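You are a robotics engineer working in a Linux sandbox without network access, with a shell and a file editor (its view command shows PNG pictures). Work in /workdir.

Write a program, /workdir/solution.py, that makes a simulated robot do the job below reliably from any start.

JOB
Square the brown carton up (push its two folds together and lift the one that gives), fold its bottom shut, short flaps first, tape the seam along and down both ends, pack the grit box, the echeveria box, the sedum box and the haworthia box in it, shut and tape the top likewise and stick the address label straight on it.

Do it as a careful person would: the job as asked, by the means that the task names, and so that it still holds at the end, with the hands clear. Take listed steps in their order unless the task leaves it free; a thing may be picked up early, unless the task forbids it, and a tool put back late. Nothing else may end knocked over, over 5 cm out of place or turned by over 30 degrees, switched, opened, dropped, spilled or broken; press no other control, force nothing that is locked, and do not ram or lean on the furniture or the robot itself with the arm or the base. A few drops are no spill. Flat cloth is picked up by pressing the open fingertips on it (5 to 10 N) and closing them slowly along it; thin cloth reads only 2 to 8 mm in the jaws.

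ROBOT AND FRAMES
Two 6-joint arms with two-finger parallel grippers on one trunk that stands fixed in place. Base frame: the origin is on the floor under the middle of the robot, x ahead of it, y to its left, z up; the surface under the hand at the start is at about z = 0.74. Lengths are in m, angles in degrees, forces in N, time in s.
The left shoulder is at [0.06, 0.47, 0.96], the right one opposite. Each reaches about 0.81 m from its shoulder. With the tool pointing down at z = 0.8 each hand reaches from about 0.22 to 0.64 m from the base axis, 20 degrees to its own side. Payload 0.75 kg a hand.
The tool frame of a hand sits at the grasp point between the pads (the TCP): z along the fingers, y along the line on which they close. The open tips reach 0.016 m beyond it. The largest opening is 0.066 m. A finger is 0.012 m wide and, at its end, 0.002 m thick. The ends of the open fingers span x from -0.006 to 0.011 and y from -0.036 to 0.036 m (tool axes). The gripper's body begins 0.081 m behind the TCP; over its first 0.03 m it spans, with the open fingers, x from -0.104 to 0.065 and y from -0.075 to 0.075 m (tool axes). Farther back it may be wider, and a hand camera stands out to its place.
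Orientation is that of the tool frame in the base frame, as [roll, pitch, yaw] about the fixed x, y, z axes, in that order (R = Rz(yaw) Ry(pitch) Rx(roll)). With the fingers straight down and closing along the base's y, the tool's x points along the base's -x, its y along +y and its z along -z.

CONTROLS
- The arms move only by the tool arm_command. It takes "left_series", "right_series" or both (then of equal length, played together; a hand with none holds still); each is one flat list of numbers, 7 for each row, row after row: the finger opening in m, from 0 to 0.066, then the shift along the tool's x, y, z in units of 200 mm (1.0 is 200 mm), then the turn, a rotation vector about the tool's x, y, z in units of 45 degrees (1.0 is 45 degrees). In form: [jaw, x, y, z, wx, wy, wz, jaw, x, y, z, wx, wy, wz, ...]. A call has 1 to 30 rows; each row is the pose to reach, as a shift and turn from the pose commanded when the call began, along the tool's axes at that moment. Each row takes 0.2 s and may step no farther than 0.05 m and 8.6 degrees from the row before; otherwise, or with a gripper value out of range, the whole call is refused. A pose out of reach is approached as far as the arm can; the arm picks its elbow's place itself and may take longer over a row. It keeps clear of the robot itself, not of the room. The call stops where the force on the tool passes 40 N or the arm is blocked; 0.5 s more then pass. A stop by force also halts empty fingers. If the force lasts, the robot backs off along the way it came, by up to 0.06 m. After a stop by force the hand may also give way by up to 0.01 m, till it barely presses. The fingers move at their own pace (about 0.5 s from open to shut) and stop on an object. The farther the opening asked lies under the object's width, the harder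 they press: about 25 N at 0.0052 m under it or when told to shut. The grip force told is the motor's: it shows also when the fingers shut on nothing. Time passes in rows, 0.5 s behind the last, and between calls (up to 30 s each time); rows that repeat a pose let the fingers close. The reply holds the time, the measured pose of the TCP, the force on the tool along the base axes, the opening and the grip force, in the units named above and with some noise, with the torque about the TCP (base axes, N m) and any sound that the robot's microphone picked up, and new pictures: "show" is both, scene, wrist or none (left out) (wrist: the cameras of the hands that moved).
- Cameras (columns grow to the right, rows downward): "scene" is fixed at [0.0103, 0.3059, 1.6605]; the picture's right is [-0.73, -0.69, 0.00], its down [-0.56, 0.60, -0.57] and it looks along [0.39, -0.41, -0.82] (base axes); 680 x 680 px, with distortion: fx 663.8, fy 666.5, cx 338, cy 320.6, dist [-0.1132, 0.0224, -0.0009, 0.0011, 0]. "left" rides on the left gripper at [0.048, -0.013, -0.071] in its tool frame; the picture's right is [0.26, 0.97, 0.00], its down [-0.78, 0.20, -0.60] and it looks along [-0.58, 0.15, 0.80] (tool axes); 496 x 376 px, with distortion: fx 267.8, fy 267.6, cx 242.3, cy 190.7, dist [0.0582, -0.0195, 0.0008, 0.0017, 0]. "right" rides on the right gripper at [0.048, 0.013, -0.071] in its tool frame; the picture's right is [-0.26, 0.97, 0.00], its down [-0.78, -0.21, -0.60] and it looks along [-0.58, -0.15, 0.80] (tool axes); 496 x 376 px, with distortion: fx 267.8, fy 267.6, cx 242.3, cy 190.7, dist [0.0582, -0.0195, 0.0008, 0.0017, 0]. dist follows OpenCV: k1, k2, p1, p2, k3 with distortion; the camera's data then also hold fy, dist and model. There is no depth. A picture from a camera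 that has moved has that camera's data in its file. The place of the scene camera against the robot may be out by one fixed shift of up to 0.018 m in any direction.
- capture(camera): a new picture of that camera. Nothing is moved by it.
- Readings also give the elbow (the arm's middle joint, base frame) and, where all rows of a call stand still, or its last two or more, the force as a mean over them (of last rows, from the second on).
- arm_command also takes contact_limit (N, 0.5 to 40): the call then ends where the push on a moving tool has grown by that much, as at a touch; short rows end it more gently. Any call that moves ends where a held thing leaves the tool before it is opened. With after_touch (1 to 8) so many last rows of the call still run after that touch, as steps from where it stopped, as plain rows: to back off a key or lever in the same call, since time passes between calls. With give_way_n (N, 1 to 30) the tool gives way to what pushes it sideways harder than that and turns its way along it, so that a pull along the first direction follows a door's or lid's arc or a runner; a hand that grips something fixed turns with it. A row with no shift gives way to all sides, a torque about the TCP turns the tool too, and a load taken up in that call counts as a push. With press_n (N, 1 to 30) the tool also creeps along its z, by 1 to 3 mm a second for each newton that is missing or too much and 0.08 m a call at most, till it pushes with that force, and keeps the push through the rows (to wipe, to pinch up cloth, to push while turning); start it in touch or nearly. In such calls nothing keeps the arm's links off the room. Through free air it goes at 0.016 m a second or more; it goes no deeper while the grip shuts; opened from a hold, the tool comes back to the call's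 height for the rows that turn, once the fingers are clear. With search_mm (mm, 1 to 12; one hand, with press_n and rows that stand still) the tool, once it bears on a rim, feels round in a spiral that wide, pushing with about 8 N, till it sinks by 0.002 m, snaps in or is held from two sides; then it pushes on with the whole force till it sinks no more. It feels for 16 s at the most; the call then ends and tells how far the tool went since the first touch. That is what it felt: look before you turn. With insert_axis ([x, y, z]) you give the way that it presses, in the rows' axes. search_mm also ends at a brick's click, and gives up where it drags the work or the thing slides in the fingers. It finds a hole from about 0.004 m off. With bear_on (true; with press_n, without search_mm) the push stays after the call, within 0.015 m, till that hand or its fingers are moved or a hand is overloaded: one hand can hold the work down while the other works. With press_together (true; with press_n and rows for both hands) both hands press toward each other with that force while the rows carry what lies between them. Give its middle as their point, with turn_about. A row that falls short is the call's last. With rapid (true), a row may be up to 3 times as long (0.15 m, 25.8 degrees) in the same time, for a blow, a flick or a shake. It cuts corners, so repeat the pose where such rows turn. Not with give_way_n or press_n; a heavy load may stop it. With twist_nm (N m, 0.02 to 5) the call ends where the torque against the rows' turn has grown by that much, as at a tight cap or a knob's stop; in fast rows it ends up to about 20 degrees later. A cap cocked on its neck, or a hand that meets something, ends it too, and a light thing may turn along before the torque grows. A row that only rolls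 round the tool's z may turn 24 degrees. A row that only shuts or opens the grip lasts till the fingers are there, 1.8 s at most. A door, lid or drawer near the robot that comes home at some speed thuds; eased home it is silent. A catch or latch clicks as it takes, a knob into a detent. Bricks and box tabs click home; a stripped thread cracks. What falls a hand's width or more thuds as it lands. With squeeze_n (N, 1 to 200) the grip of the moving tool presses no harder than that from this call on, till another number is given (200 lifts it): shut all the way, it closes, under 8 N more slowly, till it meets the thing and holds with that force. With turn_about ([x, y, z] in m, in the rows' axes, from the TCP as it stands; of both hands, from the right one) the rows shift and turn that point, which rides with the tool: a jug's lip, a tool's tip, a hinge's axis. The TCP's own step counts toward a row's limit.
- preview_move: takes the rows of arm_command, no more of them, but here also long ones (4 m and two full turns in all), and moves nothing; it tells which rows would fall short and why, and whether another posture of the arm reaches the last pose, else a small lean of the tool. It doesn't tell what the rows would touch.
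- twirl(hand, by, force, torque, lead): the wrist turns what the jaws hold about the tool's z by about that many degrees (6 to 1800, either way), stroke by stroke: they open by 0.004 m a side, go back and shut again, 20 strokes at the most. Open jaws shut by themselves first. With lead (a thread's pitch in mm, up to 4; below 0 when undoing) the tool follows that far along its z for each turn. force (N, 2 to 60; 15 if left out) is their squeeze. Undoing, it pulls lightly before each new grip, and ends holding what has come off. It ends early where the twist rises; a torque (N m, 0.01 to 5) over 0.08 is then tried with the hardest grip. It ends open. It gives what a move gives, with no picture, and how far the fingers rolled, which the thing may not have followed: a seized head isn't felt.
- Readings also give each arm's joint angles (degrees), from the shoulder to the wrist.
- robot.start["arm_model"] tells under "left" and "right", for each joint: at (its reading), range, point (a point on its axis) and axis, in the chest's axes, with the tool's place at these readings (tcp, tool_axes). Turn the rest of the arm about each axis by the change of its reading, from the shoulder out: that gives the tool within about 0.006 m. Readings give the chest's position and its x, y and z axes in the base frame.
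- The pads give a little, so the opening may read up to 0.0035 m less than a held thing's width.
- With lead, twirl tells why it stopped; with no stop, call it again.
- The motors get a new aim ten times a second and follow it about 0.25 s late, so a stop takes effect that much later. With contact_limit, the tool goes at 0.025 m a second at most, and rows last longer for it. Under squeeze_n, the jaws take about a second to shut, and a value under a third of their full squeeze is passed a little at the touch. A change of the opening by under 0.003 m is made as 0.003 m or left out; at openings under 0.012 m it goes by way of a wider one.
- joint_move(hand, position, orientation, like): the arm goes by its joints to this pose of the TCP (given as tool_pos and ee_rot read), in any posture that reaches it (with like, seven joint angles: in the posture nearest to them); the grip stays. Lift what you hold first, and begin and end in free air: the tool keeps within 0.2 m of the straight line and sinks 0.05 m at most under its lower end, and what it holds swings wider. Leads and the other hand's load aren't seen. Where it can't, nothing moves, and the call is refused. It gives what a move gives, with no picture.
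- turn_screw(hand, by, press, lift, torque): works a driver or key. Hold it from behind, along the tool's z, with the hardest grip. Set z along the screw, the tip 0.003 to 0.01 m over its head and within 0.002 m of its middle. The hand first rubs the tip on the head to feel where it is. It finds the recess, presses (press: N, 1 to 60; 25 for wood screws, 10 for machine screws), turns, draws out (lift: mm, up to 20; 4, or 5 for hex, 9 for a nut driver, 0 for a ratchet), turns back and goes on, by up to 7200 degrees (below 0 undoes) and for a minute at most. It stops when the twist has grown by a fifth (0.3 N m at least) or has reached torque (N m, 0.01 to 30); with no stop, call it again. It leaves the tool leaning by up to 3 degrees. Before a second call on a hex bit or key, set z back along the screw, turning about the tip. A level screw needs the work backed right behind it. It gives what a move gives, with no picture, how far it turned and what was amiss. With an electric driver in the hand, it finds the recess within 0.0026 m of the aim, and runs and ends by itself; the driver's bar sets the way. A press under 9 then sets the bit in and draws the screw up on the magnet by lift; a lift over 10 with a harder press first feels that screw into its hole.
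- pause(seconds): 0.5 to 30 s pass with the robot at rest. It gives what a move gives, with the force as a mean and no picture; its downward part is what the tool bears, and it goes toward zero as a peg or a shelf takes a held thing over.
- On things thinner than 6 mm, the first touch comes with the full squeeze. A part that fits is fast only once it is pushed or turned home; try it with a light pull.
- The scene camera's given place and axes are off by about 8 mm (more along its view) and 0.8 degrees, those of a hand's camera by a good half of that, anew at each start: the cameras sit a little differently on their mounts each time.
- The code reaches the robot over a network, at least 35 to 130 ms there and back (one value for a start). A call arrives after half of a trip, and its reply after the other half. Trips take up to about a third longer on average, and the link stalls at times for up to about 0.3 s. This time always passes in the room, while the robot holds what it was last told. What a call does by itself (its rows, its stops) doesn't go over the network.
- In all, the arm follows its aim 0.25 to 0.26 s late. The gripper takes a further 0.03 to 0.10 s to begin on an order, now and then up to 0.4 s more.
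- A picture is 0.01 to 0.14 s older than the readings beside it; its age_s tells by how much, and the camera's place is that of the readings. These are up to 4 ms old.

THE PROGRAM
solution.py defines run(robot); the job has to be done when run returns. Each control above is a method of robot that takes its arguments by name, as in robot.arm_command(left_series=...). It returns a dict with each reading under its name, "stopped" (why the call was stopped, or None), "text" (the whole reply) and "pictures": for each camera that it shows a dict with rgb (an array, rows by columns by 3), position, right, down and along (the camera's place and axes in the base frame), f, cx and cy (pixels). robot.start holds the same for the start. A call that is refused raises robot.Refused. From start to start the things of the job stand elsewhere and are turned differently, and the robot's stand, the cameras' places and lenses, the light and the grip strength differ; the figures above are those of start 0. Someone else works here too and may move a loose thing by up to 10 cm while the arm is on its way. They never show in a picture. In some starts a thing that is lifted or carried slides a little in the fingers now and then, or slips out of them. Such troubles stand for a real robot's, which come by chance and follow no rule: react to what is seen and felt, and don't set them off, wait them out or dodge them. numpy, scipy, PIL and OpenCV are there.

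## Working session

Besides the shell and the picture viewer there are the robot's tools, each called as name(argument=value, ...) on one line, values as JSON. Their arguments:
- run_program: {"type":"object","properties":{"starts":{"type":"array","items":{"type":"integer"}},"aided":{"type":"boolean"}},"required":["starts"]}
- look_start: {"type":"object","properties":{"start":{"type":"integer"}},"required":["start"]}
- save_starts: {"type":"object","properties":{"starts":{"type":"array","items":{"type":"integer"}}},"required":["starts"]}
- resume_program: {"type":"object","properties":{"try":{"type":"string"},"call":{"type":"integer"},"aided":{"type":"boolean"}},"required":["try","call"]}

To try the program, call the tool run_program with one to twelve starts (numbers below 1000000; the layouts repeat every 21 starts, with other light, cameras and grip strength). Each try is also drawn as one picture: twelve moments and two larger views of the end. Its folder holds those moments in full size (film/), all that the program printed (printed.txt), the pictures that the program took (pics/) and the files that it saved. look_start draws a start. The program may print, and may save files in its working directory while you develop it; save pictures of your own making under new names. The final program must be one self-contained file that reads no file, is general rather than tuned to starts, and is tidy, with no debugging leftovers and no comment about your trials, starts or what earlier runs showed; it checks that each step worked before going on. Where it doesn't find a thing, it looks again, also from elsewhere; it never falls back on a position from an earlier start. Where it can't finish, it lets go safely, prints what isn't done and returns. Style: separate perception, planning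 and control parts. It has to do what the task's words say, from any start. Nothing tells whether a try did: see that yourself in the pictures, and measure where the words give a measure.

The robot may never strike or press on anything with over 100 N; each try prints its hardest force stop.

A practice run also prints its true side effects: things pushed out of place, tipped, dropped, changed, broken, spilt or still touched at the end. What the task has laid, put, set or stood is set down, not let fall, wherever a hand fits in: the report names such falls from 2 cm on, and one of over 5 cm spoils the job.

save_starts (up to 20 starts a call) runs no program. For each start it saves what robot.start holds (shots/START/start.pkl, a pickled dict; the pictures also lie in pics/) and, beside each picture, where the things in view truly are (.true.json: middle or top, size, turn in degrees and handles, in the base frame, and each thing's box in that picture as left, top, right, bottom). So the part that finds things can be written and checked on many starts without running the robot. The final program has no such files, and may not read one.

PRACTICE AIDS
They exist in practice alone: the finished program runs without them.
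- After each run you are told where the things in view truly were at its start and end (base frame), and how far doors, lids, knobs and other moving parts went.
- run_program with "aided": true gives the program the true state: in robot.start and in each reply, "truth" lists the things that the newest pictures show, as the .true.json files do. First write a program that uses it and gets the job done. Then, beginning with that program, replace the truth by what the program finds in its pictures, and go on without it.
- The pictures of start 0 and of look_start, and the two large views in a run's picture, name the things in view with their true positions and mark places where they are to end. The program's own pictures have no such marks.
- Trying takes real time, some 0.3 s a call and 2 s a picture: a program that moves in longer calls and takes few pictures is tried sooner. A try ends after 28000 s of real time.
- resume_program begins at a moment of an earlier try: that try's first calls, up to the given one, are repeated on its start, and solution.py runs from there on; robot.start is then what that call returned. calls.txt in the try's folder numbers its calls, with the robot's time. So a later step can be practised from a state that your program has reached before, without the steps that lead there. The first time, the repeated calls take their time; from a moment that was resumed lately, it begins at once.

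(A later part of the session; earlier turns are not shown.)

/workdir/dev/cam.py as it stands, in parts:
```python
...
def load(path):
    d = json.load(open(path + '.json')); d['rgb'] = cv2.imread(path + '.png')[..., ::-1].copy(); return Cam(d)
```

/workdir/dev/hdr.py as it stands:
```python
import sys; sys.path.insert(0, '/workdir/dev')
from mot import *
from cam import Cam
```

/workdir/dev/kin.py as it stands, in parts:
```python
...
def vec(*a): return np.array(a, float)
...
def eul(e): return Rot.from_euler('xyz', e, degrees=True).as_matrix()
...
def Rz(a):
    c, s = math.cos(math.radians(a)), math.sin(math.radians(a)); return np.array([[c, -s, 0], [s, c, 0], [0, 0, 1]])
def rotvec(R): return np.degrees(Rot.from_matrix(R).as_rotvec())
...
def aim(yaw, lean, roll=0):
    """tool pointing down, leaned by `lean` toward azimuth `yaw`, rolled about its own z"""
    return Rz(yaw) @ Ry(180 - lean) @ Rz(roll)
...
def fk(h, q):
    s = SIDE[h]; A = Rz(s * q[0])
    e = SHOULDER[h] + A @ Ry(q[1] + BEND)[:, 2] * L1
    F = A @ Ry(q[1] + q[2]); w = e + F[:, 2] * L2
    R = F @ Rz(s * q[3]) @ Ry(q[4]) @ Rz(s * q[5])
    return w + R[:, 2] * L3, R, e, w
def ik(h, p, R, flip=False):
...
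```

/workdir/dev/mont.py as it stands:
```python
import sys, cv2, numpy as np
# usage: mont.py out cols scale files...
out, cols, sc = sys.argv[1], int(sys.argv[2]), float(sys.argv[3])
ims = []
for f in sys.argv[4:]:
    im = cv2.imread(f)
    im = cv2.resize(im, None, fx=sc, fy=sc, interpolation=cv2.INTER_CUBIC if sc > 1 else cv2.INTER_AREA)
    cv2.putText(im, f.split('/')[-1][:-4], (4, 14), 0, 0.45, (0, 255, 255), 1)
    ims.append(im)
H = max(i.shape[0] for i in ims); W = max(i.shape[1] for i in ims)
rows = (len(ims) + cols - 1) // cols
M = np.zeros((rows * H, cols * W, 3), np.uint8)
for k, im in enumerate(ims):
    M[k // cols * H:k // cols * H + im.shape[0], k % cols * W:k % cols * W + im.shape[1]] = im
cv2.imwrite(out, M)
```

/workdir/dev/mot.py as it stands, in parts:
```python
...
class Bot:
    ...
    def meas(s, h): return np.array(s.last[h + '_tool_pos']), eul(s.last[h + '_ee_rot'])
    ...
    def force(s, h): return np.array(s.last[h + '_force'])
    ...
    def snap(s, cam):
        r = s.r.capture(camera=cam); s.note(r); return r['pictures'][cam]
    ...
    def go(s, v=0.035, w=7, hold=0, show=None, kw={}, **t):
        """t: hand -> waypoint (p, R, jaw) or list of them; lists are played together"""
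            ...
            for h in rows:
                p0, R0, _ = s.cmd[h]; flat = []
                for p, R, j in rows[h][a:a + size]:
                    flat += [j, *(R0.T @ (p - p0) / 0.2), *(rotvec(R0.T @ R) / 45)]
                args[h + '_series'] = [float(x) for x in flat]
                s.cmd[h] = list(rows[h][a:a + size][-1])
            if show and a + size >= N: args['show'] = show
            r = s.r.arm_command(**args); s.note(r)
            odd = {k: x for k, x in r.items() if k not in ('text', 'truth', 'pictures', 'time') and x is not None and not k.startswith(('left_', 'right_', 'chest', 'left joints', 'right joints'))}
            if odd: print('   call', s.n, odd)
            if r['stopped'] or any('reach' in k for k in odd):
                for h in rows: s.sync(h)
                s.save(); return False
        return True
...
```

run_program(starts=[8], aided=true)

```text
start 8: the program ran to its end; ended at 42 s after 18 calls; force stops 0; side effects: plant carton back is still touched; plant carton right is still touched; picture: runs/005_start8/film.png
truly, at the start (base frame, m): brown carton middle [0.48, -0.105, 0.742], turned -90.0 degrees; grit box middle [0.548, 0.219, 0.756], turned 83.0 degrees; brown carton inside top [0.438, -0.105, 0.818], turned -90.0 degrees; echeveria box middle [0.349, 0.087, 0.76], turned -48.0 degrees; sedum box middle [0.379, 0.201, 0.76], turned -173.0 degrees; haworthia box middle [0.478, 0.089, 0.76], turned -103.0 degrees; address label middle [0.628, 0.12, 0.815], turned -90.0 degrees; brown carton left bottom flap middle [0.398, -0.07, 0.748], turned to 0.0 degrees (shut 90.0, open 0.0); brown carton front bottom flap middle [0.394, -0.105, 0.742], turned to 0.0 degrees (shut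 90.0, open 0.0); brown carton back bottom flap middle [0.394, -0.255, 0.751], turned to 0.0 degrees (shut 90.0, open 0.0); brown carton left wall middle [0.48, -0.07, 0.748], turned to 2.0 degrees (shut 90.0, open 0.0); brown carton right bottom flap middle [0.397, -0.29, 0.744], turned to -0.0 degrees (shut 90.0, open 0.0); brown carton back wall middle [0.48, -0.255, 0.751], turned to 178.0 degrees (shut 90.0, open 0.0); brown carton right wall middle [0.48, -0.29, 0.744], turned to 2.0 degrees (shut 90.0, open 0.0); brown carton left top flap middle [0.562, -0.07, 0.748], turned to 0.0 degrees (shut 90.0, open 0.0); brown carton front top flap middle [0.566, -0.105, 0.742], turned to 0.0 degrees (shut 90.0, open 0.0)
truly, at the end (base frame, m): brown carton middle [0.48, -0.118, 0.799], turned -90.0 degrees; grit box middle [0.548, 0.219, 0.756], turned 83.0 degrees; echeveria box middle [0.349, 0.087, 0.76], turned -48.0 degrees; sedum box middle [0.379, 0.201, 0.76], turned -173.0 degrees; haworthia box middle [0.48, 0.095, 0.76], turned -101.0 degrees; address label middle [0.628, 0.12, 0.815], turned -90.0 degrees; brown carton right wall middle [0.48, -0.276, 0.895], turned to 2.0 degrees (shut 90.0, open 0.0); brown carton back wall middle [0.48, -0.242, 0.883], turned to 178.0 degrees (shut 90.0, open 0.0); brown carton right top flap middle [0.562, -0.274, 0.898], turned to -0.0 degrees (shut 90.0, open 0.0); brown carton right bottom flap middle [0.398, -0.277, 0.892], turned to -0.0 degrees (shut 90.0, open 0.0); brown carton left wall middle [0.48, -0.084, 0.787], turned to 2.0 degrees (shut 90.0, open 0.0); brown carton back top flap middle [0.566, -0.24, 0.886], turned to 0.0 degrees (shut 90.0, open 0.0); brown carton back bottom flap middle [0.393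, -0.244, 0.88], turned to 0.0 degrees (shut 90.0, open 0.0); brown carton left top flap middle [0.562, -0.082, 0.79], turned to 0.0 degrees (shut 90.0, open 0.0); brown carton left bottom flap middle [0.397, -0.086, 0.784], turned to -0.6 degrees (shut 90.0, open 0.0); brown carton front bottom flap middle [0.394, -0.119, 0.797], turned to 1.1 degrees (shut 90.0, open 0.0)
truly, parts that move: brown carton left bottom flap turns from 90 (shut) to 0 (open) degrees: 0 at the start, -0.6 to 0 on the way, -0.6 at the end; brown carton front bottom flap turns from 90 (shut) to 0 (open) degrees: 0 at the start, 0 to 1.1 on the way, 1.1 at the end; brown carton back bottom flap turns from 90 (shut) to 0 (open) degrees: 0 at the start, 0 to 0 on the way, 0 at the end; brown carton left wall turns from 90 (shut) to 0 (open) degrees: 2 at the start, 2 to 2 on the way, 2 at the end; brown carton right bottom flap turns from 90 (shut) to 0 (open) degrees: -0 at the start, -0 to -0 on the way, -0 at the end; brown carton back wall turns from 90 (shut) to 0 (open) degrees: 178 at the start, 178 to 178 on the way, 178 at the end; brown carton right wall turns from 90 (shut) to 0 (open) degrees: 2 at the start, 2 to 2 on the way, 2 at the end; brown carton left top flap turns from 90 (shut) to 0 (open) degrees: 0 at the start, 0 to 0 on the way, 0 at the end
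bf=0 btf=0 bw=178 lbf=0 ltf=0 lw=2 rbf=0 rtf=0 rw=2
  9 push l p [0.4826 0.0021 0.7601] e [ 2.6 -0.4  6. ] [-0.3  0.4  0.3] F [-5.   5.8  6.6] g 0.0 26.0
  9 push r p [ 0.4808 -0.3618  0.7682] e [ -0.2 -12.2  -9.8] [ 0.4  0.9 -1.3] F [ 2.4 -4.9 -3.2] g 0.0408 2.5
    carton [0.48, -0.116, 0.742] -91.0 0  bbf=0 btf=0 bw=178 lbf=0 ltf=0 lw=2 rbf=0 rtf=0 rw=2
 10 a15 l p [0.4832 0.0027 0.7601] e [3.2 0.2 6. ] [-0.3  0.4  0.3] F [-5.7  6.3  7.4] g 0.0 25.9
 10 a15 r p [ 0.481  -0.3606  0.7878] e [  0.  -15.6 -10.1] [ 0.2  1.  -1.6] F [ 0.7 -6.6 -2.4] g 0.0408 3.0
    carton [0.48, -0.115, 0.748] -91.0 3  bbf=0 btf=0 bw=178 lbf=0 ltf=0 lw=2 rbf=0 rtf=0 rw=2
 11 a30 l p [0.4859 0.0054 0.7603] e [5.9 2.9 6.2] [-0.3  0.4  0.6] F [-5.2  7.5  6.6] g 0.0 25.4
 11 a30 r p [ 0.483  -0.3543  0.8195] e [  2.  -22.8 -11. ] [-0.1  0.9 -2.3] F [ 0.  -8.5 -2.6] g 0.0412 4.2
    carton [0.483, -0.112, 0.758] -91.0 8  bbf=0 btf=0 bw=178 lbf=0 ltf=0 lw=2 rbf=0 rtf=0 rw=2
 12 a45 l p [0.4911 0.009  0.7604] e [11.1  6.5  6.3] [-0.3 -0.   0.9] F [-2.3  6.9  3.9] g 0.0 25.5
 12 a45 r p [ 0.4843 -0.3212  0.854 ] e [  3.3 -11.1  -4.4] [ 0.1  0.7 -1.7] F [-0.7 -7.9  2.2] g 0.0448 16.5
    carton [0.488, -0.105, 0.775] -91.0 18  bbf=0 btf=0 bw=178 lbf=0 ltf=0 lw=2 rbf=0 rtf=0 rw=2
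 13 a60 l p [0.4916 0.0101 0.7602] e [11.6  7.6  6.1] [-0.2 -0.   1. ] F [-0.6  7.   9.1] g 0.0 25.1
 13 a60 r p [ 0.4901 -0.3134  0.8746] e [  9.1 -31.3  -5.3] [-0.3  0.6 -3.2] F [ -0.6 -12.1   3.7] g 0.0408 6.0
    carton [0.49, -0.102, 0.782] -91.0 22  bbf=0 btf=0 bw=178 fbf=0 lbf=0 lw=2 rbf=0 rtf=0 rw=2
 14 a75 l p [0.4939 0.0129 0.76  ] e [13.9 10.4  5.9] [-0.1  0.1  1.3] F [-2.5  9.1  9.7] g 0.0 25.9
 14 a75 r p [ 0.499  -0.2938  0.8951] e [ 18.  -44.2   1.7] [-0.6 -0.6 -4.5] F [ -2.8 -17.2   7. ] g 0.0412 11.0
    carton [0.494, -0.096, 0.79] -90.0 26  bbf=0 btf=0 bw=178 fbf=0 lbf=0 lw=2 rbf=0 rtf=0 rw=2
 15 a90 l p [0.4973 0.0171 0.76  ] e [17.3 14.6  5.9] [0.1 0.1 1.6] F [-2.3  9.8 10.6] g 0.0 25.7
 15 a90 r p [ 0.5105 -0.2664  0.9122] e [ 29.5 -51.8  14.2] [-0.1 -2.3 -5.3] F [ -5.  -21.9  14.9] g 0.0424 13.3
    carton [0.499, -0.087, 0.799] -88.0 32  bbf=0 btf=0 bw=178 fbf=0 lbf=0 ltf=0 lw=2 rbf=0 rtf=0 rw=2
    carton [0.499, -0.086, 0.799] -89.0 32  bbf=0 btf=0 bw=178 fbf=0 lbf=0 ltf=0 lw=2 rbf=0 rtf=0 rw=2
    carton [0.48, -0.117, 0.799] -90.0 31  bbf=0 btf=0 bw=178 fbf=1 lbf=0 lw=2 rbf=0 rtf=0 rw=2
    carton [0.48, -0.118, 0.799] -90.0 31  bbf=0 btf=0 bw=178 fbf=1 lbf=0 lw=2 rbf=0 rtf=0 rw=2
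```

```bash
cd /workdir; head -22 runs/005_start8/printed.txt | cut -c1-150; ls runs/005_start8/pics | grep png; P=runs/005_start8/pics; python3 dev/mont.py tmp/a.png 3 0.9 $P/*_scene.png $P/001_right.png
```

```text
  2 down l p [0.4783 0.0155 0.7637] e [ 0.8 -4.5  6.2] [-0.2 -0.2 -0. ] F [ 1.3 -0.9  1.1] g 0.0 25.8
  2 down r p [ 0.4764 -0.4009  0.8898] e [-3.6  4.1 -0.2] [0.9 0.3 0.1] F [-5.1 -0.3 -0.1] g 0.04 0.0
    carton [0.48, -0.105, 0.742] -90.0 0  bw=178 fbf=0 ftf=0 lbf=0 ltf=0 lw=2 rbf=0 rw=2
  3 shift l p [0.4822 0.0018 0.7604] e [ 2.2 -0.7  6.3] [-0.3  0.2  0.3] F [-6.6  7.4  4.7] g 0.0 25.6
  3 shift r p [ 0.4769 -0.4009  0.89  ] e [-3.1  4.1  0. ] [0.9 0.3 0.1] F [-4.2  0.8  0. ] g 0.04 0.1
    carton [0.481, -0.116, 0.742] -91.0 0  bw=178 fbf=0 ftf=0 lbf=0 ltf=0 lw=2 rbf=0 rw=2
  5 down l p [0.4824 0.0017 0.7603] e [ 2.4 -0.8  6.2] [-0.3  0.3  0.3] F [-5.8  6.5  5. ] g 0.0 25.8
  5 down r p [ 0.4829 -0.3763  0.766 ] e [1.9 3.3 6. ] [ 1.  -0.4 -0.1] F [-3.4 -2.4  9. ] g 0.0396 0.1
    carton [0.481, -0.116, 0.742] -91.0 0  btf=0 bw=178 lbf=0 ltf=0 lw=2 rbf=0 rtf=0 rw=2
  6 push l p [0.4825 0.0016 0.7602] e [ 2.5 -0.9  6.1] [-0.3  0.2  0.3] F [-6.1  5.7  4.4] g 0.0 25.6
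  6 push r p [ 0.4834 -0.3764  0.7659] e [  2.4 -11.8   4.9] [ 0.9 -0.  -1.2] F [-6.6 -8.  13.5] g 0.04 0.5
    carton [0.481, -0.116, 0.742] -91.0 0  btf=0 bw=178 lbf=0 ltf=0 lw=2 rbf=0 rtf=0 rw=2
  7 push l p [0.4825 0.0015 0.7603] e [ 2.5 -1.   6.2] [-0.4  0.3  0.3] F [-5.4  4.8  5.6] g 0.0 25.4
  7 push r p [ 0.4841 -0.3639  0.7661] e [ 3.1 -9.3  3.1] [ 0.7 -0.3 -1.1] F [-3.8 -5.   7.1] g 0.0404 0.7
    carton [0.481, -0.117, 0.742] -91.0 0  bbf=0 btf=0 bw=178 lbf=0 ltf=0 lw=2 rbf=0 rtf=0 rw=2
  8 push l p [0.4825 0.0015 0.7603] e [ 2.5 -1.   6.2] [-0.4  0.3  0.3] F [-4.7  6.2  6.1] g 0.0 25.7
  8 push r p [ 0.4841 -0.3627  0.766 ] e [  3.1 -13.1  -2. ] [ 0.5 -0.1 -1.5] F [-1.6 -6.3  1.9] g 0.0408 1.8
    carton [0.481, -0.117, 0.742] -91.0 0  bbf=0 btf=0 bw=178 lbf=0 ltf=0 lw=2 rbf=0 rtf=0 rw=2
  9 push l p [0.4826 0.0021 0.7601] e [ 2.6 -0.4  6. ] [-0.3  0.4  0.3] F [-5.   5.8  6.6] g 0.0 26.0
  9 push r p [ 0.4808 -0.3618  0.7682] e [ -0.2 -12.2  -9.8] [ 0.4  0.9 -1.3] F [ 2.4 -4.9 -3.2] g 0.0408 2.5
    carton [0.48, -0.116, 0.742] -91.0 0  bbf=0 btf=0 bw=178 lbf=0 ltf=0 lw=2 rbf=0 rtf=0 rw=2
 10 a15 l p [0.4832 0.0027 0.7601] e [3.2 0.2 6. ] [-0.3  0.4  0.3] F [-5.7  6.3  7.4] g 0.0 25.9
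000_left.png
000_right.png
000_scene.png
006_right.png
006_scene.png
013_scene.png
015_scene.png
017_scene.png
019_scene.png[ WARN:0@0.177] global loadsave.cpp:275 findDecoder imread_('runs/005_start8/pics/001_right.png'): can't open/read file: check file path/integrity
Traceback (most recent call last):
  File "/workdir/dev/mont.py", line 7, in <module>
    im = cv2.resize(im, None, fx=sc, fy=sc, interpolation=cv2.INTER_CUBIC if sc > 1 else cv2.INTER_AREA)
cv2.error: OpenCV(4.12.0) /io/opencv/modules/imgproc/src/resize.cpp:4208: error: (-215:Assertion failed) !ssize.empty() in function 'resize'
```

View /workdir/tmp/a.png

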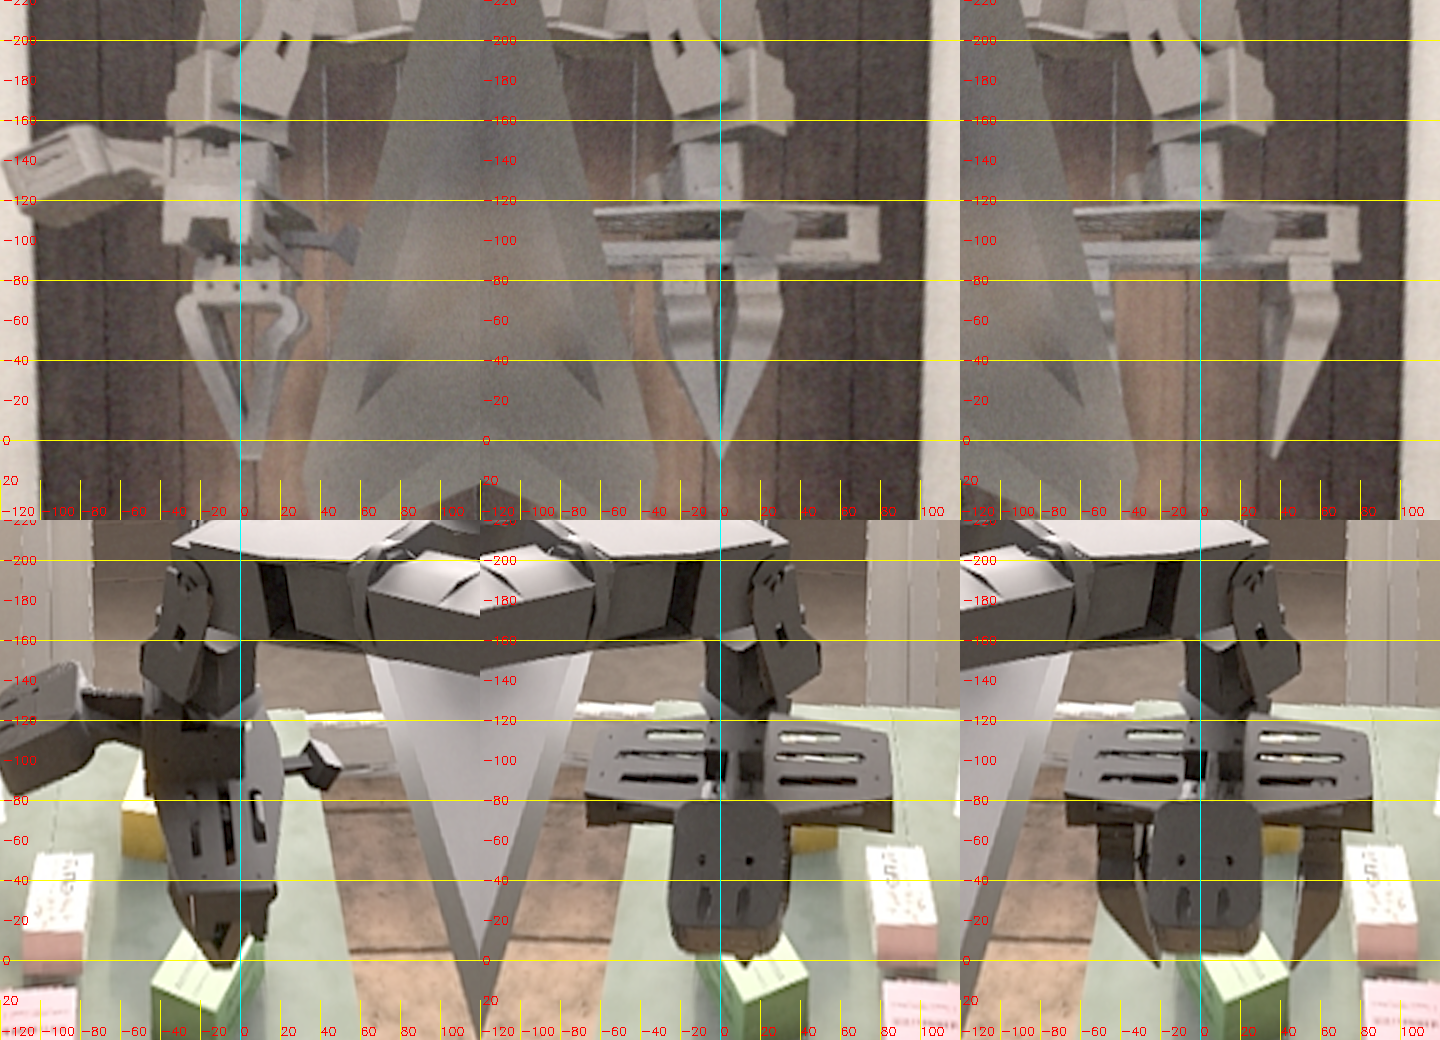

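```bash
cd /workdir; P=runs/005_start8/pics; python3 dev/mont.py tmp/a.png 3 0.75 $P/006_scene.png $P/015_scene.png $P/017_scene.png
```

```text
(no output)
```

View /workdir/tmp/a.png

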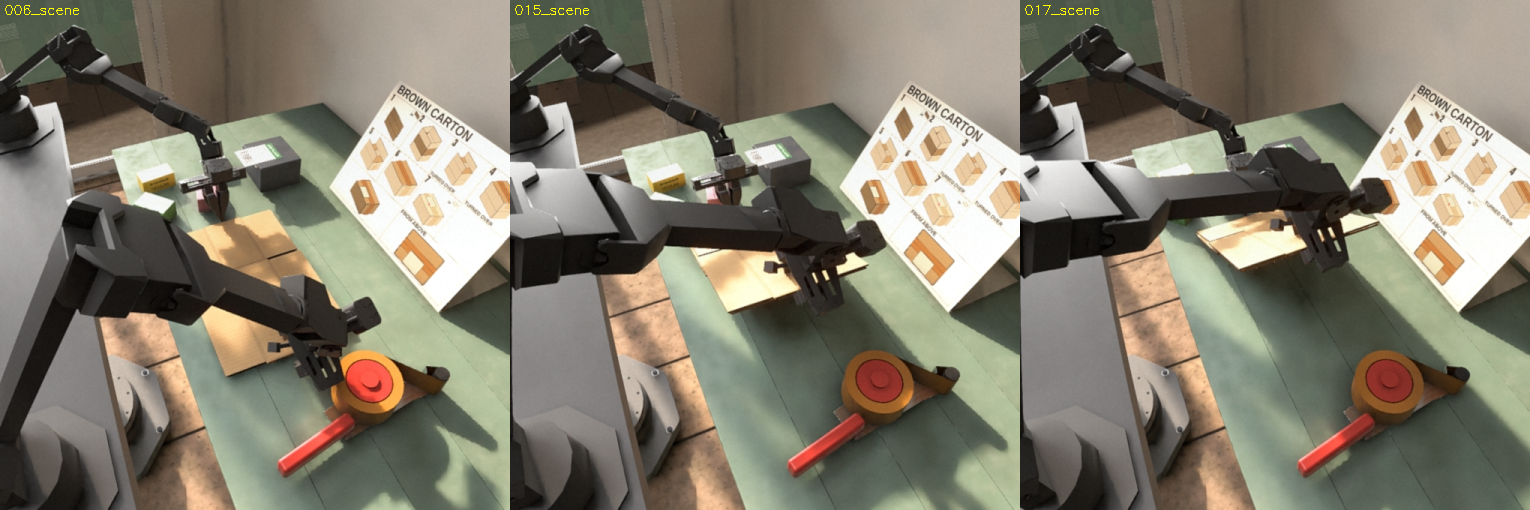

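```bash
cd /workdir; cat dev/hdr.py > solution.py; cat >> solution.py <<'EOF'
def run(robot):
    b = Bot(robot)
    c = b.truth['brown carton']; C = vec(*c['centre'][:2], 0.74); A = Rz(c['yaw'])
    W = lambda x, y, z: C + A @ vec(x, y, z)
    ya = c['yaw']
    off = lambda R: -R @ vec(0, 0, 0.016)
    def st(tag):
        t = b.truth; print(b.n, tag, 'L', b.meas('left')[0], b.force('left'), 'R', b.meas('right')[0], b.force('right'), t['brown carton']['centre'], t['brown carton']['tilt'], t['left wall']['now'], t['back wall']['now'])
    first = True
    for lL, lR, zr in ((21, 21, 0.0), (21, 8, 0.0), (30, 21, 0.006), (30, 8, 0.006)):
        RL = aim(ya, lL, -90); RR = aim(ya + 180, lR, 90)
        if first:
            b.go(left=(W(-0.122, 0, 0.12), RL, 0.0), right=(W(0.31, 0, 0.15), RR, 0.0))
            b.go(left=(W(-0.122, 0, -0.004) + off(RL), RL, 0.0), hold=2)
            b.go(left=(W(-0.09, 0, -0.004) + off(RL), RL, 0.0), v=0.01, hold=2); first = False
        c = b.truth['brown carton']; C = vec(*c['centre'][:2], 0.74); A = Rz(c['yaw']); ya = c['yaw']
        b.go(left=(W(-0.118, 0, 0.02) + off(RL), RL, 0), right=(W(0.275, 0, 0.02) + off(RR), RR, 0))
        b.go(left=(W(-0.118, 0, -0.006) + off(RL), RL, 0), right=(W(0.275, 0, -0.003) + off(RR), RR, 0), v=0.01, hold=2)
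        print(lL, lR, zr)
        for d in (0.01, 0.025, 0.04, 0.055, 0.07):
            b.go(left=(W(-0.11 + d * 0.6, 0, -0.006) + off(RL), RL, 0), right=(W(0.26 - d, 0, zr) + off(RR), RR, 0), v=0.005, hold=2); st(d)
            if b.truth['left wall']['now'] > 6: break
        else:
            b.go(left=(W(-0.118, 0, -0.006) + off(RL), RL, 0), right=(W(0.275, 0, 0) + off(RR), RR, 0), v=0.01, hold=2); continue
        break
    b.snap('scene')
EOF
```

```text
(no output)
```

run_program(starts=[8], aided=true)

```text
start 8: the program ran to its end; ended at 55 s after 36 calls; force stops 0; side effects: plant carton is still touched; post label is still touched; picture: runs/006_start8/film.png
truly, at the start (base frame, m): brown carton middle [0.48, -0.105, 0.742], turned -90.0 degrees; grit box middle [0.548, 0.219, 0.756], turned 83.0 degrees; brown carton inside top [0.438, -0.105, 0.818], turned -90.0 degrees; echeveria box middle [0.349, 0.087, 0.76], turned -48.0 degrees; sedum box middle [0.379, 0.201, 0.76], turned -173.0 degrees; haworthia box middle [0.478, 0.089, 0.76], turned -103.0 degrees; address label middle [0.628, 0.12, 0.815], turned -90.0 degrees; brown carton left bottom flap middle [0.398, -0.07, 0.748], turned to 0.0 degrees (shut 90.0, open 0.0); brown carton front bottom flap middle [0.394, -0.105, 0.742], turned to 0.0 degrees (shut 90.0, open 0.0); brown carton back bottom flap middle [0.394, -0.255, 0.751], turned to 0.0 degrees (shut 90.0, open 0.0); brown carton left wall middle [0.48, -0.07, 0.748], turned to 2.0 degrees (shut 90.0, open 0.0); brown carton right bottom flap middle [0.397, -0.29, 0.744], turned to -0.0 degrees (shut 90.0, open 0.0); brown carton back wall middle [0.48, -0.255, 0.751], turned to 178.0 degrees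 (shut 90.0, open 0.0); brown carton right wall middle [0.48, -0.29, 0.744], turned to 2.0 degrees (shut 90.0, open 0.0); brown carton left top flap middle [0.562, -0.07, 0.748], turned to 0.0 degrees (shut 90.0, open 0.0); brown carton front top flap middle [0.566, -0.105, 0.742], turned to 0.0 degrees (shut 90.0, open 0.0)
truly, at the end (base frame, m): brown carton middle [0.524, -0.084, 0.742], turned -100.0 degrees; grit box middle [0.548, 0.219, 0.756], turned 83.0 degrees; brown carton inside top [0.482, -0.077, 0.818], turned -100.0 degrees; echeveria box middle [0.349, 0.087, 0.76], turned -48.0 degrees; sedum box middle [0.379, 0.201, 0.76], turned -173.0 degrees; haworthia box middle [0.477, 0.107, 0.76], turned -99.0 degrees; address label middle [0.628, 0.12, 0.815], turned -90.0 degrees; brown carton left wall middle [0.53, -0.05, 0.748], turned to 2.0 degrees (shut 90.0, open 0.0); brown carton right wall middle [0.491, -0.267, 0.744], turned to 2.0 degrees (shut 90.0, open 0.0); brown carton left bottom flap middle [0.449, -0.035, 0.748], turned to 0.0 degrees (shut 90.0, open 0.0); brown carton left top flap middle [0.611, -0.064, 0.748], turned to 0.0 degrees (shut 90.0, open 0.0); brown carton right bottom flap middle [0.41, -0.252, 0.744], turned to -0.0 degrees (shut 90.0, open 0.0); brown carton right top flap middle [0.572, -0.281, 0.744], turned to -0.0 degrees (shut 90.0, open 0.0); brown carton back wall middle [0.497, -0.232, 0.751], turned to 178.0 degrees (shut 90.0, open 0.0); brown carton front bottom flap middle [0.439, -0.069, 0.742], turned to 0.1 degrees (shut 90.0, open 0.0); brown carton front top flap middle [0.609, -0.099, 0.742], turned to 0.0 degrees (shut 90.0, open 0.0)
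truly, parts that move: brown carton left bottom flap turns from 90 (shut) to 0 (open) degrees: 0 at the start, 0 to 0 on the way, 0 at the end; brown carton front bottom flap turns from 90 (shut) to 0 (open) degrees: 0 at the start, 0 to 0.1 on the way, 0.1 at the end; brown carton back bottom flap turns from 90 (shut) to 0 (open) degrees: 0 at the start, 0 to 0 on the way, 0 at the end; brown carton left wall turns from 90 (shut) to 0 (open) degrees: 2 at the start, 2 to 2.6 on the way, 2 at the end; brown carton right bottom flap turns from 90 (shut) to 0 (open) degrees: -0 at the start, -0 to -0 on the way, -0 at the end; brown carton back wall turns from 90 (shut) to 0 (open) degrees: 178 at the start, 177.4 to 178 on the way, 178 at the end; brown carton right wall turns from 90 (shut) to 0 (open) degrees: 2 at the start, 2 to 2.6 on the way, 2 at the end; brown carton left top flap turns from 90 (shut) to 0 (open) degrees: 0 at the start, 0 to 0 on the way, 0 at the end
29.379  63.2368 18.213 ]
   call 29 {'left hand out of reach, approached as far as the arm can': 'row 3 (row 3: joint 2 at its end (1 is at the shoulder); short by 0.009 m and 0.0 degrees)', 'stops so far': 3}
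30 8 0.006
!! unreachable left 3 6 [0.5349 0.0174 0.7479] [36.0421 75.5341 25.1818 28.2843 65.9847 21.3826]
   call 30 {'left hand out of reach, approached as far as the arm can': 'row 2 (row 2: joint 2 at its end (1 is at the shoulder); short by 0.005 m and 0.0 degrees)', 'stops so far': 3}
30 0.01 L [0.5373 0.0315 0.7574] [-1.2 15.3  9.6] R [ 0.4669 -0.3472  0.759 ] [-13.3 -17.7  12. ] [0.517, -0.085, 0.742] 0 2.0 178.0
!! unreachable left 5 8 [0.5333 0.0085 0.7479] [36.8089 80.2225 15.6619 27.211  69.9082 24.5337]
   call 31 {'left hand out of reach, approached as far as the arm can': 'row 2 (row 2: joint 2 at its end (1 is at the shoulder); short by 0.005 m and 0.0 degrees)', 'stops so far': 3}
31 0.025 L [0.5385 0.032  0.7572] [-0.4 15.9 11.1] R [ 0.4709 -0.3474  0.7591] [-13.1 -19.3  12.8] [0.519, -0.085, 0.742] 0 2.0 178.0
!! unreachable left 6 10 [0.5326 0.0037 0.749 ] None
   call 32 {'left hand out of reach, approached as far as the arm can': 'row 2 (row 2: joint 2 at its end (1 is at the shoulder); short by 0.005 m and 0.0 degrees)', 'stops so far': 3}
32 0.04 L [0.5397 0.0331 0.7572] [-4.9 21.6 13. ] R [ 0.4756 -0.3471  0.7589] [-13.3 -23.2  10.8] [0.521, -0.084, 0.742] 0 2.0 178.0
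!! unreachable left 6 13 [0.5337 0.0062 0.7513] None
   call 33 {'left hand out of reach, approached as far as the arm can': 'row 2 (row 2: joint 2 at its end (1 is at the shoulder); short by 0.005 m and 0.0 degrees)', 'stops so far': 3}
33 0.055 L [0.5415 0.0333 0.7569] [ 6.3 14.2 14.5] R [ 0.4785 -0.3467  0.759 ] [-13.3 -24.7  11.6] [0.523, -0.084, 0.742] 0 2.0 178.0
!! unreachable left 7 15 [0.5336 0.0017 0.7513] None
   call 34 {'stopped': 'stopped in row 3 (right hand): the arm was blocked; the commanded pose is now the measured one', 'left hand out of reach, approached as far as the arm can': 'row 2 (row 2: joint 2 at its end (1 is at the shoulder); short by 0.004 m and 0.0 degrees)', 'stops so far': 4, 'stopped in row 3 (right hand)': 'the arm was blocked; the commanded pose is now the measured one'}
34 0.07 L [0.5425 0.0336 0.7576] [ 3.9 -2.1  2.7] R [ 0.4804 -0.3467  0.7591] [ 0.2 -0.2  1.9] [0.525, -0.084, 0.742] 0 2.0 178.0
!! unreachable left 2 5 [0.5373 0.0312 0.7479] [34.8292 71.8958 32.6078 29.379  63.2368 18.213 ]
   call 35 {'stops so far': 4}
```

```bash
cd /workdir; grep -v unreach runs/006_start8/printed.txt | cut -c1-170 | head -32
```

```text
21 21 0.0
6 0.01 L [ 0.4906 -0.0026  0.7553] [-9.5 11.3  7.1] R [ 0.4819 -0.3854  0.7572] [-4.1 -7.7  6.7] [0.484, -0.119, 0.742] 0 2.0 178.0
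7 0.025 L [ 0.499  -0.0034  0.7553] [-9.8 16.9  9.6] R [ 0.4824 -0.3857  0.757 ] [ -9.6 -13.7   9.6] [0.49, -0.119, 0.742] 0 2.0 178.0
   call 8 {'left hand out of reach, approached as far as the arm can': 'row 2 (row 2: joint 2 at its end (1 is at the shoulder); short by 0.005 m and 0.0 degrees)'}
8 0.04 L [ 0.4995 -0.0033  0.7552] [-9.8 15.6  9.9] R [ 0.4832 -0.3855  0.757 ] [-10.9 -17.6  13.3] [0.491, -0.119, 0.742] 0 2.0 178.0
   call 9 {'stopped': 'stopped in row 5 (right hand): the arm was blocked; the commanded pose is now the measured one', 'left hand out of reach, approached as far as the 
9 0.055 L [ 0.5022 -0.0021  0.7583] [-8.8  7.9  1.9] R [ 0.4843 -0.3846  0.7571] [0.2 0.6 0.4] [0.493, -0.118, 0.742] 0 2.0 178.0
   call 10 {'left hand out of reach, approached as far as the arm can': 'row 5 (row 5: joint 2 at its end (1 is at the shoulder); short by 0.004 m and 0.0 degrees)', 'sto
10 0.07 L [ 0.5046 -0.0027  0.7583] [-9.5 11.5  4. ] R [ 0.4848 -0.3848  0.757 ] [ -5.7 -10.4   7.6] [0.495, -0.119, 0.742] 0 2.0 178.0
   call 11 {'stops so far': 1}
   call 12 {'stops so far': 1}
   call 13 {'stops so far': 1}
21 8 0.0
   call 14 {'stops so far': 1}
14 0.01 L [0.499  0.0042 0.7553] [-15.3  22.8  15.2] R [ 0.4767 -0.3783  0.757 ] [ -6.  -14.8   5.9] [0.494, -0.112, 0.743] 1 2.0 178.0
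   call 15 {'left hand out of reach, approached as far as the arm can': 'row 3 (row 3: joint 2 at its end (1 is at the shoulder); short by 0.003 m and 0.0 degrees)', 'sto
15 0.025 L [0.5016 0.0041 0.7552] [-16.1  24.7  15.5] R [ 0.48   -0.3787  0.7571] [ -8.2 -20.5   7.6] [0.496, -0.112, 0.743] 1 2.0 178.0
   call 16 {'stopped': 'stopped in row 4 (right hand): the arm was blocked (hand on something outside); the commanded pose is now the measured one', 'left hand out of rea
16 0.04 L [0.5029 0.0046 0.7582] [-7.7  8.2  1.2] R [ 0.4816 -0.3782  0.757 ] [-0.6 -0.7 -0.3] [0.499, -0.112, 0.742] 0 2.0 178.0
   call 17 {'left hand out of reach, approached as far as the arm can': 'row 5 (row 5: joint 2 at its end (1 is at the shoulder); short by 0.005 m and 0.0 degrees)', 'sto
17 0.055 L [0.5069 0.004  0.7585] [-8.8 14.2  4.2] R [ 0.4818 -0.3783  0.7571] [-4.  -9.1  6.3] [0.501, -0.112, 0.742] 0 2.0 178.0
   call 18 {'left hand out of reach, approached as far as the arm can': 'row 3 (row 3: joint 2 at its end (1 is at the shoulder); short by 0.005 m and 0.0 degrees)', 'sto
18 0.07 L [0.5085 0.0042 0.7579] [0.3 8.7 8.2] R [ 0.4826 -0.3781  0.7573] [ -6.5 -14.9   4.7] [0.502, -0.112, 0.742] 0 2.0 178.0
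   call 19 {'stops so far': 2}
   call 20 {'stops so far': 2}
   call 21 {'stops so far': 2}
30 21 0.006
   call 22 {'stops so far': 2}
22 0.01 L [0.5262 0.0176 0.7571] [-10.   20.6  14.4] R [ 0.4735 -0.3647  0.757 ] [ -5.8 -16.4   3.7] [0.511, -0.1, 0.742] 0 2.1 177.9
   call 23 {'stops so far': 2}
23 0.025 L [0.5346 0.0178 0.7572] [-10.9  23.5  14.6] R [ 0.4784 -0.364   0.7584] [ -7.  -21.7   2.9] [0.519, -0.1, 0.742] 0 2.5 177.5
   call 24 {'stopped': 'stopped in row 4 (right hand): the arm was blocked; the commanded pose is now the measured one', 'left hand out of reach, approached as far as the
```

```bash
cd /workdir; cat >> dev/kin.py <<'EOF'
def jac(h, q):
    p, R = fk(h, q)[:2]; J = np.zeros((6, 6))
    for i in range(6):
        d = q.copy(); d[i] += 0.01; p2, R2 = fk(h, d)[:2]
        J[:3, i] = (p2 - p) / math.radians(0.01); J[3:, i] = rotvec(R2 @ R.T) / 0.01
    return J
EOF
cat > tmp/t.py <<'EOF'
import sys,pickle,glob; sys.path.insert(0,'dev')
from kin import *
X=[];Y=[]
for f in sorted(glob.glob('runs/005*/st_*.pkl')+glob.glob('runs/003*/st_*.pkl')+glob.glob('runs/004*/st_*.pkl')):
    st=pickle.load(open(f,'rb')); L=st['last']
    if L['stopped']: continue
    for h in ('left','right'):
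        q=np.array(L[h+'_joint angles'])[[0,1,3,4,5,6]]; qc=ik(h,*st['cmd'][h][:2]); qm=ik(h,np.array(L[h+'_tool_pos']),eul(L[h+'_ee_rot']))
        if qc is None or qm is None: continue
        tau=jac(h,q).T@np.r_[L[h+'_force'],L[h+'_moment']]
        X.append(np.radians(qm-qc)); Y.append(tau)
X=np.array(X);Y=np.array(Y)
for i in range(6):
    k=np.polyfit(X[:,i],Y[:,i],1); print(i,k,'res',np.std(Y[:,i]-np.polyval(k,X[:,i])),'range deg',np.degrees(X[:,i]).min().round(2),np.degrees(X[:,i]).max().round(2))
print(qm-q)
EOF
python3 tmp/t.py
```

```text
0 [70.7219 -0.1783] res 0.42516116310512264 range deg -6.67 0.86
1 [180.4543  -1.2795] res 1.5071794243118612 range deg -2.17 1.39
2 [68.0756  0.1457] res 0.9820414372172235 range deg -1.47 1.03
3 [13.8975 -0.1949] res 0.47197281488807463 range deg -0.84 1.59
4 [61.2033 -0.0333] res 0.6098081719951183 range deg -0.65 2.07
5 [2.6688 0.0168] res 0.09248817899060244 range deg -1.23 1.03
[-0.0633 -0.1232  0.1181  0.0137 -0.0297  0.0019]
```

```bash
cd /workdir; cat >> dev/kin.py <<'EOF'
STIFF = vec(70, 200, 100, 15, 60, 8)
def loaded(h, p, R, F):
    """pose to command so that the tool stands at (p, R) while it pushes with F"""
    q = ik(h, p, R); q = q + np.degrees(jac(h, q)[:3].T @ F / STIFF)
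    return fk(h, q)[:2]
EOF
sed -i "s/'chest', 'left joints', 'right joints'/'chest', 'left joints', 'right joints', 'stops so', 'stopped in'/" dev/mot.py
cat dev/hdr.py > solution.py; cat >> solution.py <<'EOF'
def run(robot):
    b = Bot(robot)
    c = b.truth['brown carton']; C = vec(*c['centre'][:2], 0.74); A = Rz(c['yaw'])
    W = lambda x, y, z: C + A @ vec(x, y, z)
    ya = c['yaw']
    off = lambda R: -R @ vec(0, 0, 0.016)
    def st(tag):
        t = b.truth; print(b.n, tag, 'L', (b.meas('left')[0] - off(RL) - C) @ A * 1000 // 1, b.force('left'), 'R', (b.meas('right')[0] - off(RR) - C) @ A * 1000 // 1, b.force('right'), t['brown carton']['centre'], t['brown carton']['tilt'], t['left wall']['now'])
    first = True
    for lL, lR in ((21, 21), (21, 14), (14, 14), (28, 14), (28, 28), (14, 28)):
        RL = aim(ya, lL, -90); RR = aim(ya + 180, lR, 90)
        if first:
            b.go(left=(W(-0.125, 0, 0.12), RL, 0.0), right=(W(0.31, 0, 0.15), RR, 0.0))
            b.go(left=(W(-0.125, 0, -0.004) + off(RL), RL, 0.0), hold=2)
            b.go(left=(W(-0.08, 0, -0.004) + off(RL), RL, 0.0), v=0.01, hold=2); first = False
        c = b.truth['brown carton']; C = vec(*c['centre'][:2], 0.74); A = Rz(c['yaw']); ya = c['yaw']
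        b.go(left=(W(-0.122, 0, 0.02) + off(RL), RL, 0), right=(W(0.275, 0, 0.02) + off(RR), RR, 0))
        b.go(left=(W(-0.122, 0, -0.004) + off(RL), RL, 0), right=(W(0.275, 0, -0.001) + off(RR), RR, 0), v=0.01, hold=2)
        print(lL, lR); st('')
        for F in (4, 12, 20, 26, 32):
            b.go(left=(*loaded('left', W(-0.111, 0, -0.003) + off(RL), RL, A @ vec(F, 0, 0)), 0), right=(*loaded('right', W(0.26, 0, 0.001) + off(RR), RR, A @ vec(-F, 0, 0)), 0), v=0.005, hold=2); st(F)
            if b.truth['left wall']['now'] > 6: break
        else:
            b.go(left=(W(-0.118, 0, 0.0) + off(RL), RL, 0), right=(W(0.275, 0, 0.004) + off(RR), RR, 0), v=0.01, hold=2); continue
        break
    b.snap('scene')
EOF
```

```text
(no output)
```

run_program(starts=[1], aided=true)

```text
start 1: the program ran to its end; ended at 115 s after 53 calls; force stops 0; side effects: post echeveria on the floor; post sedum on the floor; plant carton right is still touched; plant carton back is still touched; picture: runs/007_start1/film.png
truly, at the start (base frame, m): brown carton middle [0.404, -0.047, 0.742], turned -82.0 degrees; grit box middle [0.575, 0.207, 0.756], turned -11.0 degrees; brown carton inside top [0.362, -0.053, 0.818], turned -82.0 degrees; echeveria box middle [0.364, 0.138, 0.76], turned 8.0 degrees; sedum box middle [0.445, 0.259, 0.76], turned -9.0 degrees; haworthia box middle [0.516, 0.12, 0.76], turned -7.0 degrees; address label middle [0.642, 0.065, 0.815], turned -70.0 degrees; brown carton front bottom flap middle [0.319, -0.059, 0.742], turned to 0.0 degrees (shut 90.0, open 0.0); brown carton left bottom flap middle [0.317, -0.024, 0.748], turned to 0.0 degrees (shut 90.0, open 0.0); brown carton left wall middle [0.399, -0.012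, 0.748], turned to 2.0 degrees (shut 90.0, open 0.0); brown carton back bottom flap middle [0.34, -0.207, 0.751], turned to 0.0 degrees (shut 90.0, open 0.0); brown carton back wall middle [0.425, -0.195, 0.751], turned to 178.0 degrees (shut 90.0, open 0.0); brown carton right bottom flap middle [0.349, -0.242, 0.744], turned to -0.0 degrees (shut 90.0, open 0.0); brown carton right wall middle [0.43, -0.23, 0.744], turned to 2.0 degrees (shut 90.0, open 0.0); brown carton left top flap middle [0.481, 0.0, 0.748], turned to 0.0 degrees (shut 90.0, open 0.0); brown carton front top flap middle [0.489, -0.034, 0.742], turned to 0.0 degrees (shut 90.0, open 0.0)
truly, at the end (base frame, m): brown carton middle [0.513, 0.306, 0.745], turned -124.0 degrees; grit box middle [0.708, 0.41, 0.756], turned -33.0 degrees; brown carton inside top [0.477, 0.328, 0.822], turned -124.0 degrees; echeveria box middle [0.536, 0.412, 0.02], turned -177.0 degrees; sedum box middle [0.358, 0.852, 0.025], turned 21.0 degrees; haworthia box middle [0.669, 0.379, 0.76], turned -33.0 degrees; address label middle [0.642, 0.065, 0.815], turned -70.0 degrees; brown carton right wall middle [0.409, 0.153, 0.742], turned to 2.0 degrees (shut 90.0, open 0.0); brown carton left wall middle [0.533, 0.335, 0.752], turned to 2.0 degrees (shut 90.0, open 0.0); brown carton right bottom flap middle [0.341, 0.199, 0.742], turned to 0.1 degrees (shut 90.0, open 0.0); brown carton back wall middle [0.429, 0.182, 0.75], turned to 178.0 degrees (shut 90.0, open 0.0); brown carton right top flap middle [0.477, 0.107, 0.742], turned to 0.2 degrees (shut 90.0, open 0.0); brown carton left bottom flap middle [0.464, 0.381, 0.752], turned to 0.2 degrees (shut 90.0, open 0.0); brown carton left top flap middle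 [0.601, 0.289, 0.752], turned to 0.1 degrees (shut 90.0, open 0.0); brown carton back bottom flap middle [0.357, 0.23, 0.75], turned to 0.2 degrees (shut 90.0, open 0.0); brown carton back top flap middle [0.5, 0.133, 0.75], turned to 0.2 degrees (shut 90.0, open 0.0)
truly, parts that move: brown carton front bottom flap turns from 90 (shut) to 0 (open) degrees: 0 at the start, -0.1 to 0.1 on the way, 0.1 at the end; brown carton left bottom flap turns from 90 (shut) to 0 (open) degrees: 0 at the start, 0 to 0.3 on the way, 0.2 at the end; brown carton left wall turns from 90 (shut) to 0 (open) degrees: 2 at the start, 2 to 2.3 on the way, 2 at the end; brown carton back bottom flap turns from 90 (shut) to 0 (open) degrees: 0 at the start, 0 to 0.2 on the way, 0.2 at the end; brown carton back wall turns from 90 (shut) to 0 (open) degrees: 178 at the start, 177.8 to 178 on the way, 178 at the end; brown carton right bottom flap turns from 90 (shut) to 0 (open) degrees: -0 at the start, -0 to 0.1 on the way, 0.1 at the end; brown carton right wall turns from 90 (shut) to 0 (open) degrees: 2 at the start, 2 to 2.3 on the way, 2 at the end; brown carton left top flap turns from 90 (shut) to 0 (open) degrees: 0 at the start, -0.1 to 0.1 on the way, 0.1 at the end
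 32.] [ 0.6 -0.6 -2.7] [0.43, 0.139, 0.742] 0 2.0
26 32 L [ 11. -27.  16.] [0.3 0.9 1.3] R [184.  -9.  43.] [ 0.9 -0.2 -2.6] [0.43, 0.139, 0.742] 0 2.0
28 14
29  L [-113.   10.   19.] [-6.1 -1.5 21.3] R [278.   1.   1.] [-2.7 -3.4  1.5] [0.455, 0.182, 0.742] 0 2.0
30 4 L [-97.   9.  11.] [1.3 0.9 9.9] R [253.   1.   9.] [-3.4 -5.8  0.6] [0.459, 0.197, 0.742] 0 2.0
31 12 L [-61.   2.   6.] [ 0.9 -0.1  1.4] R [233.  -4.  20.] [-0.7 -1.7  0.3] [0.464, 0.21, 0.742] 0 2.0
32 20 L [-26.   0.  10.] [0.8 0.1 1.4] R [217.  -9.  30.] [-1.6 -2.3 -1.5] [0.464, 0.21, 0.742] 0 2.0
33 26 L [-2. -5. 11.] [ 0.8 -0.5  0.4] R [202. -13.  40.] [-0.8 -2.  -2.1] [0.464, 0.21, 0.742] 0 2.0
34 32 L [ 23. -10.  15.] [0.  0.4 0.8] R [190. -18.  49.] [-0.7 -1.3 -2.5] [0.464, 0.21, 0.742] 0 2.0
28 28
37  L [-120.    7.   20.] [-9.9  1.7 24.8] R [274.   4.   2.] [-1.3 -2.9  1.9] [0.496, 0.266, 0.742] 0 2.0
38 4 L [-91.  10.   7.] [ 2.5 -1.3  6.7] R [254.   2.   8.] [-4.6 -6.4  2.1] [0.5, 0.278, 0.742] 0 2.0
39 12 L [-62.  12.   6.] [0.8 2.6 7.1] R [240.   1.  20.] [-3.9 -7.2  0.7] [0.507, 0.29, 0.746] 2 2.1
40 20 L [-56.  16.  13.] [ 3.  11.6 13.9] R [238.  -1.  21.] [ -9.1 -18.    1.1] [0.507, 0.291, 0.746] 2 2.3
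41 26 L [-27.  25.  27.] [ 4.3 11.  20.1] R [230.  -4.  29.] [-12.4 -20.3  -0.4] [0.514, 0.297, 0.749] 4 2.1
   call 42 {'heard': 'thud'}
42 32 L [-7. 29. 34.] [ 2.5 13.3 23.5] R [221.  -9.  37.] [-12.4 -20.7  -2. ] [0.517, 0.304, 0.751] 5 2.0
   call 45 {'heard': 'thud'}
14 28
45  L [-120.    2.   -3.] [ 0.  -0.5  1.6] R [277.   3.   0.] [-3.6 -6.7  2.6] [0.521, 0.317, 0.742] 0 2.0
46 4 L [-118.    0.   -4.] [12.8  7.6  2.3] R [260.   2.   4.] [ -8.2 -14.5   6. ] [0.52, 0.317, 0.742] 0 2.0
47 12 L [-119.    0.   -2.] [19.3 18.8 -1.2] R [259.   0.   3.] [-19.4 -30.8   4.7] [0.52, 0.317, 0.743] 0 2.0
   call 48 {'stopped': 'stopped in row 5 (left hand): the arm was blocked; the commanded pose is now the measured one'}
48 20 L [-119.   -1.   -2.] [-4.   0.5  1.3] R [261.  -2.   2.] [-1.9 -3.   0.6] [0.519, 0.317, 0.743] 1 2.0
   call 50 {'stopped': 'stopped in row 3 (left hand): the arm was blocked; the commanded pose is now the measured one'}
50 26 L [-120.   -4.   -1.] [-5.9 -0.5  0.9] R [260.  -6.   3.] [-1.  -3.   0.6] [0.517, 0.318, 0.743] 1 2.0
   call 51 {'stopped': 'stopped in row 19 (left hand): the arm was blocked; the commanded pose is now the measured one'}
51 32 L [-119.   -7.   -1.] [-4.6 -0.1  0.3] R [260.  -8.   2.] [-2.2 -2.8  0.9] [0.516, 0.319, 0.743] 1 2.0
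```

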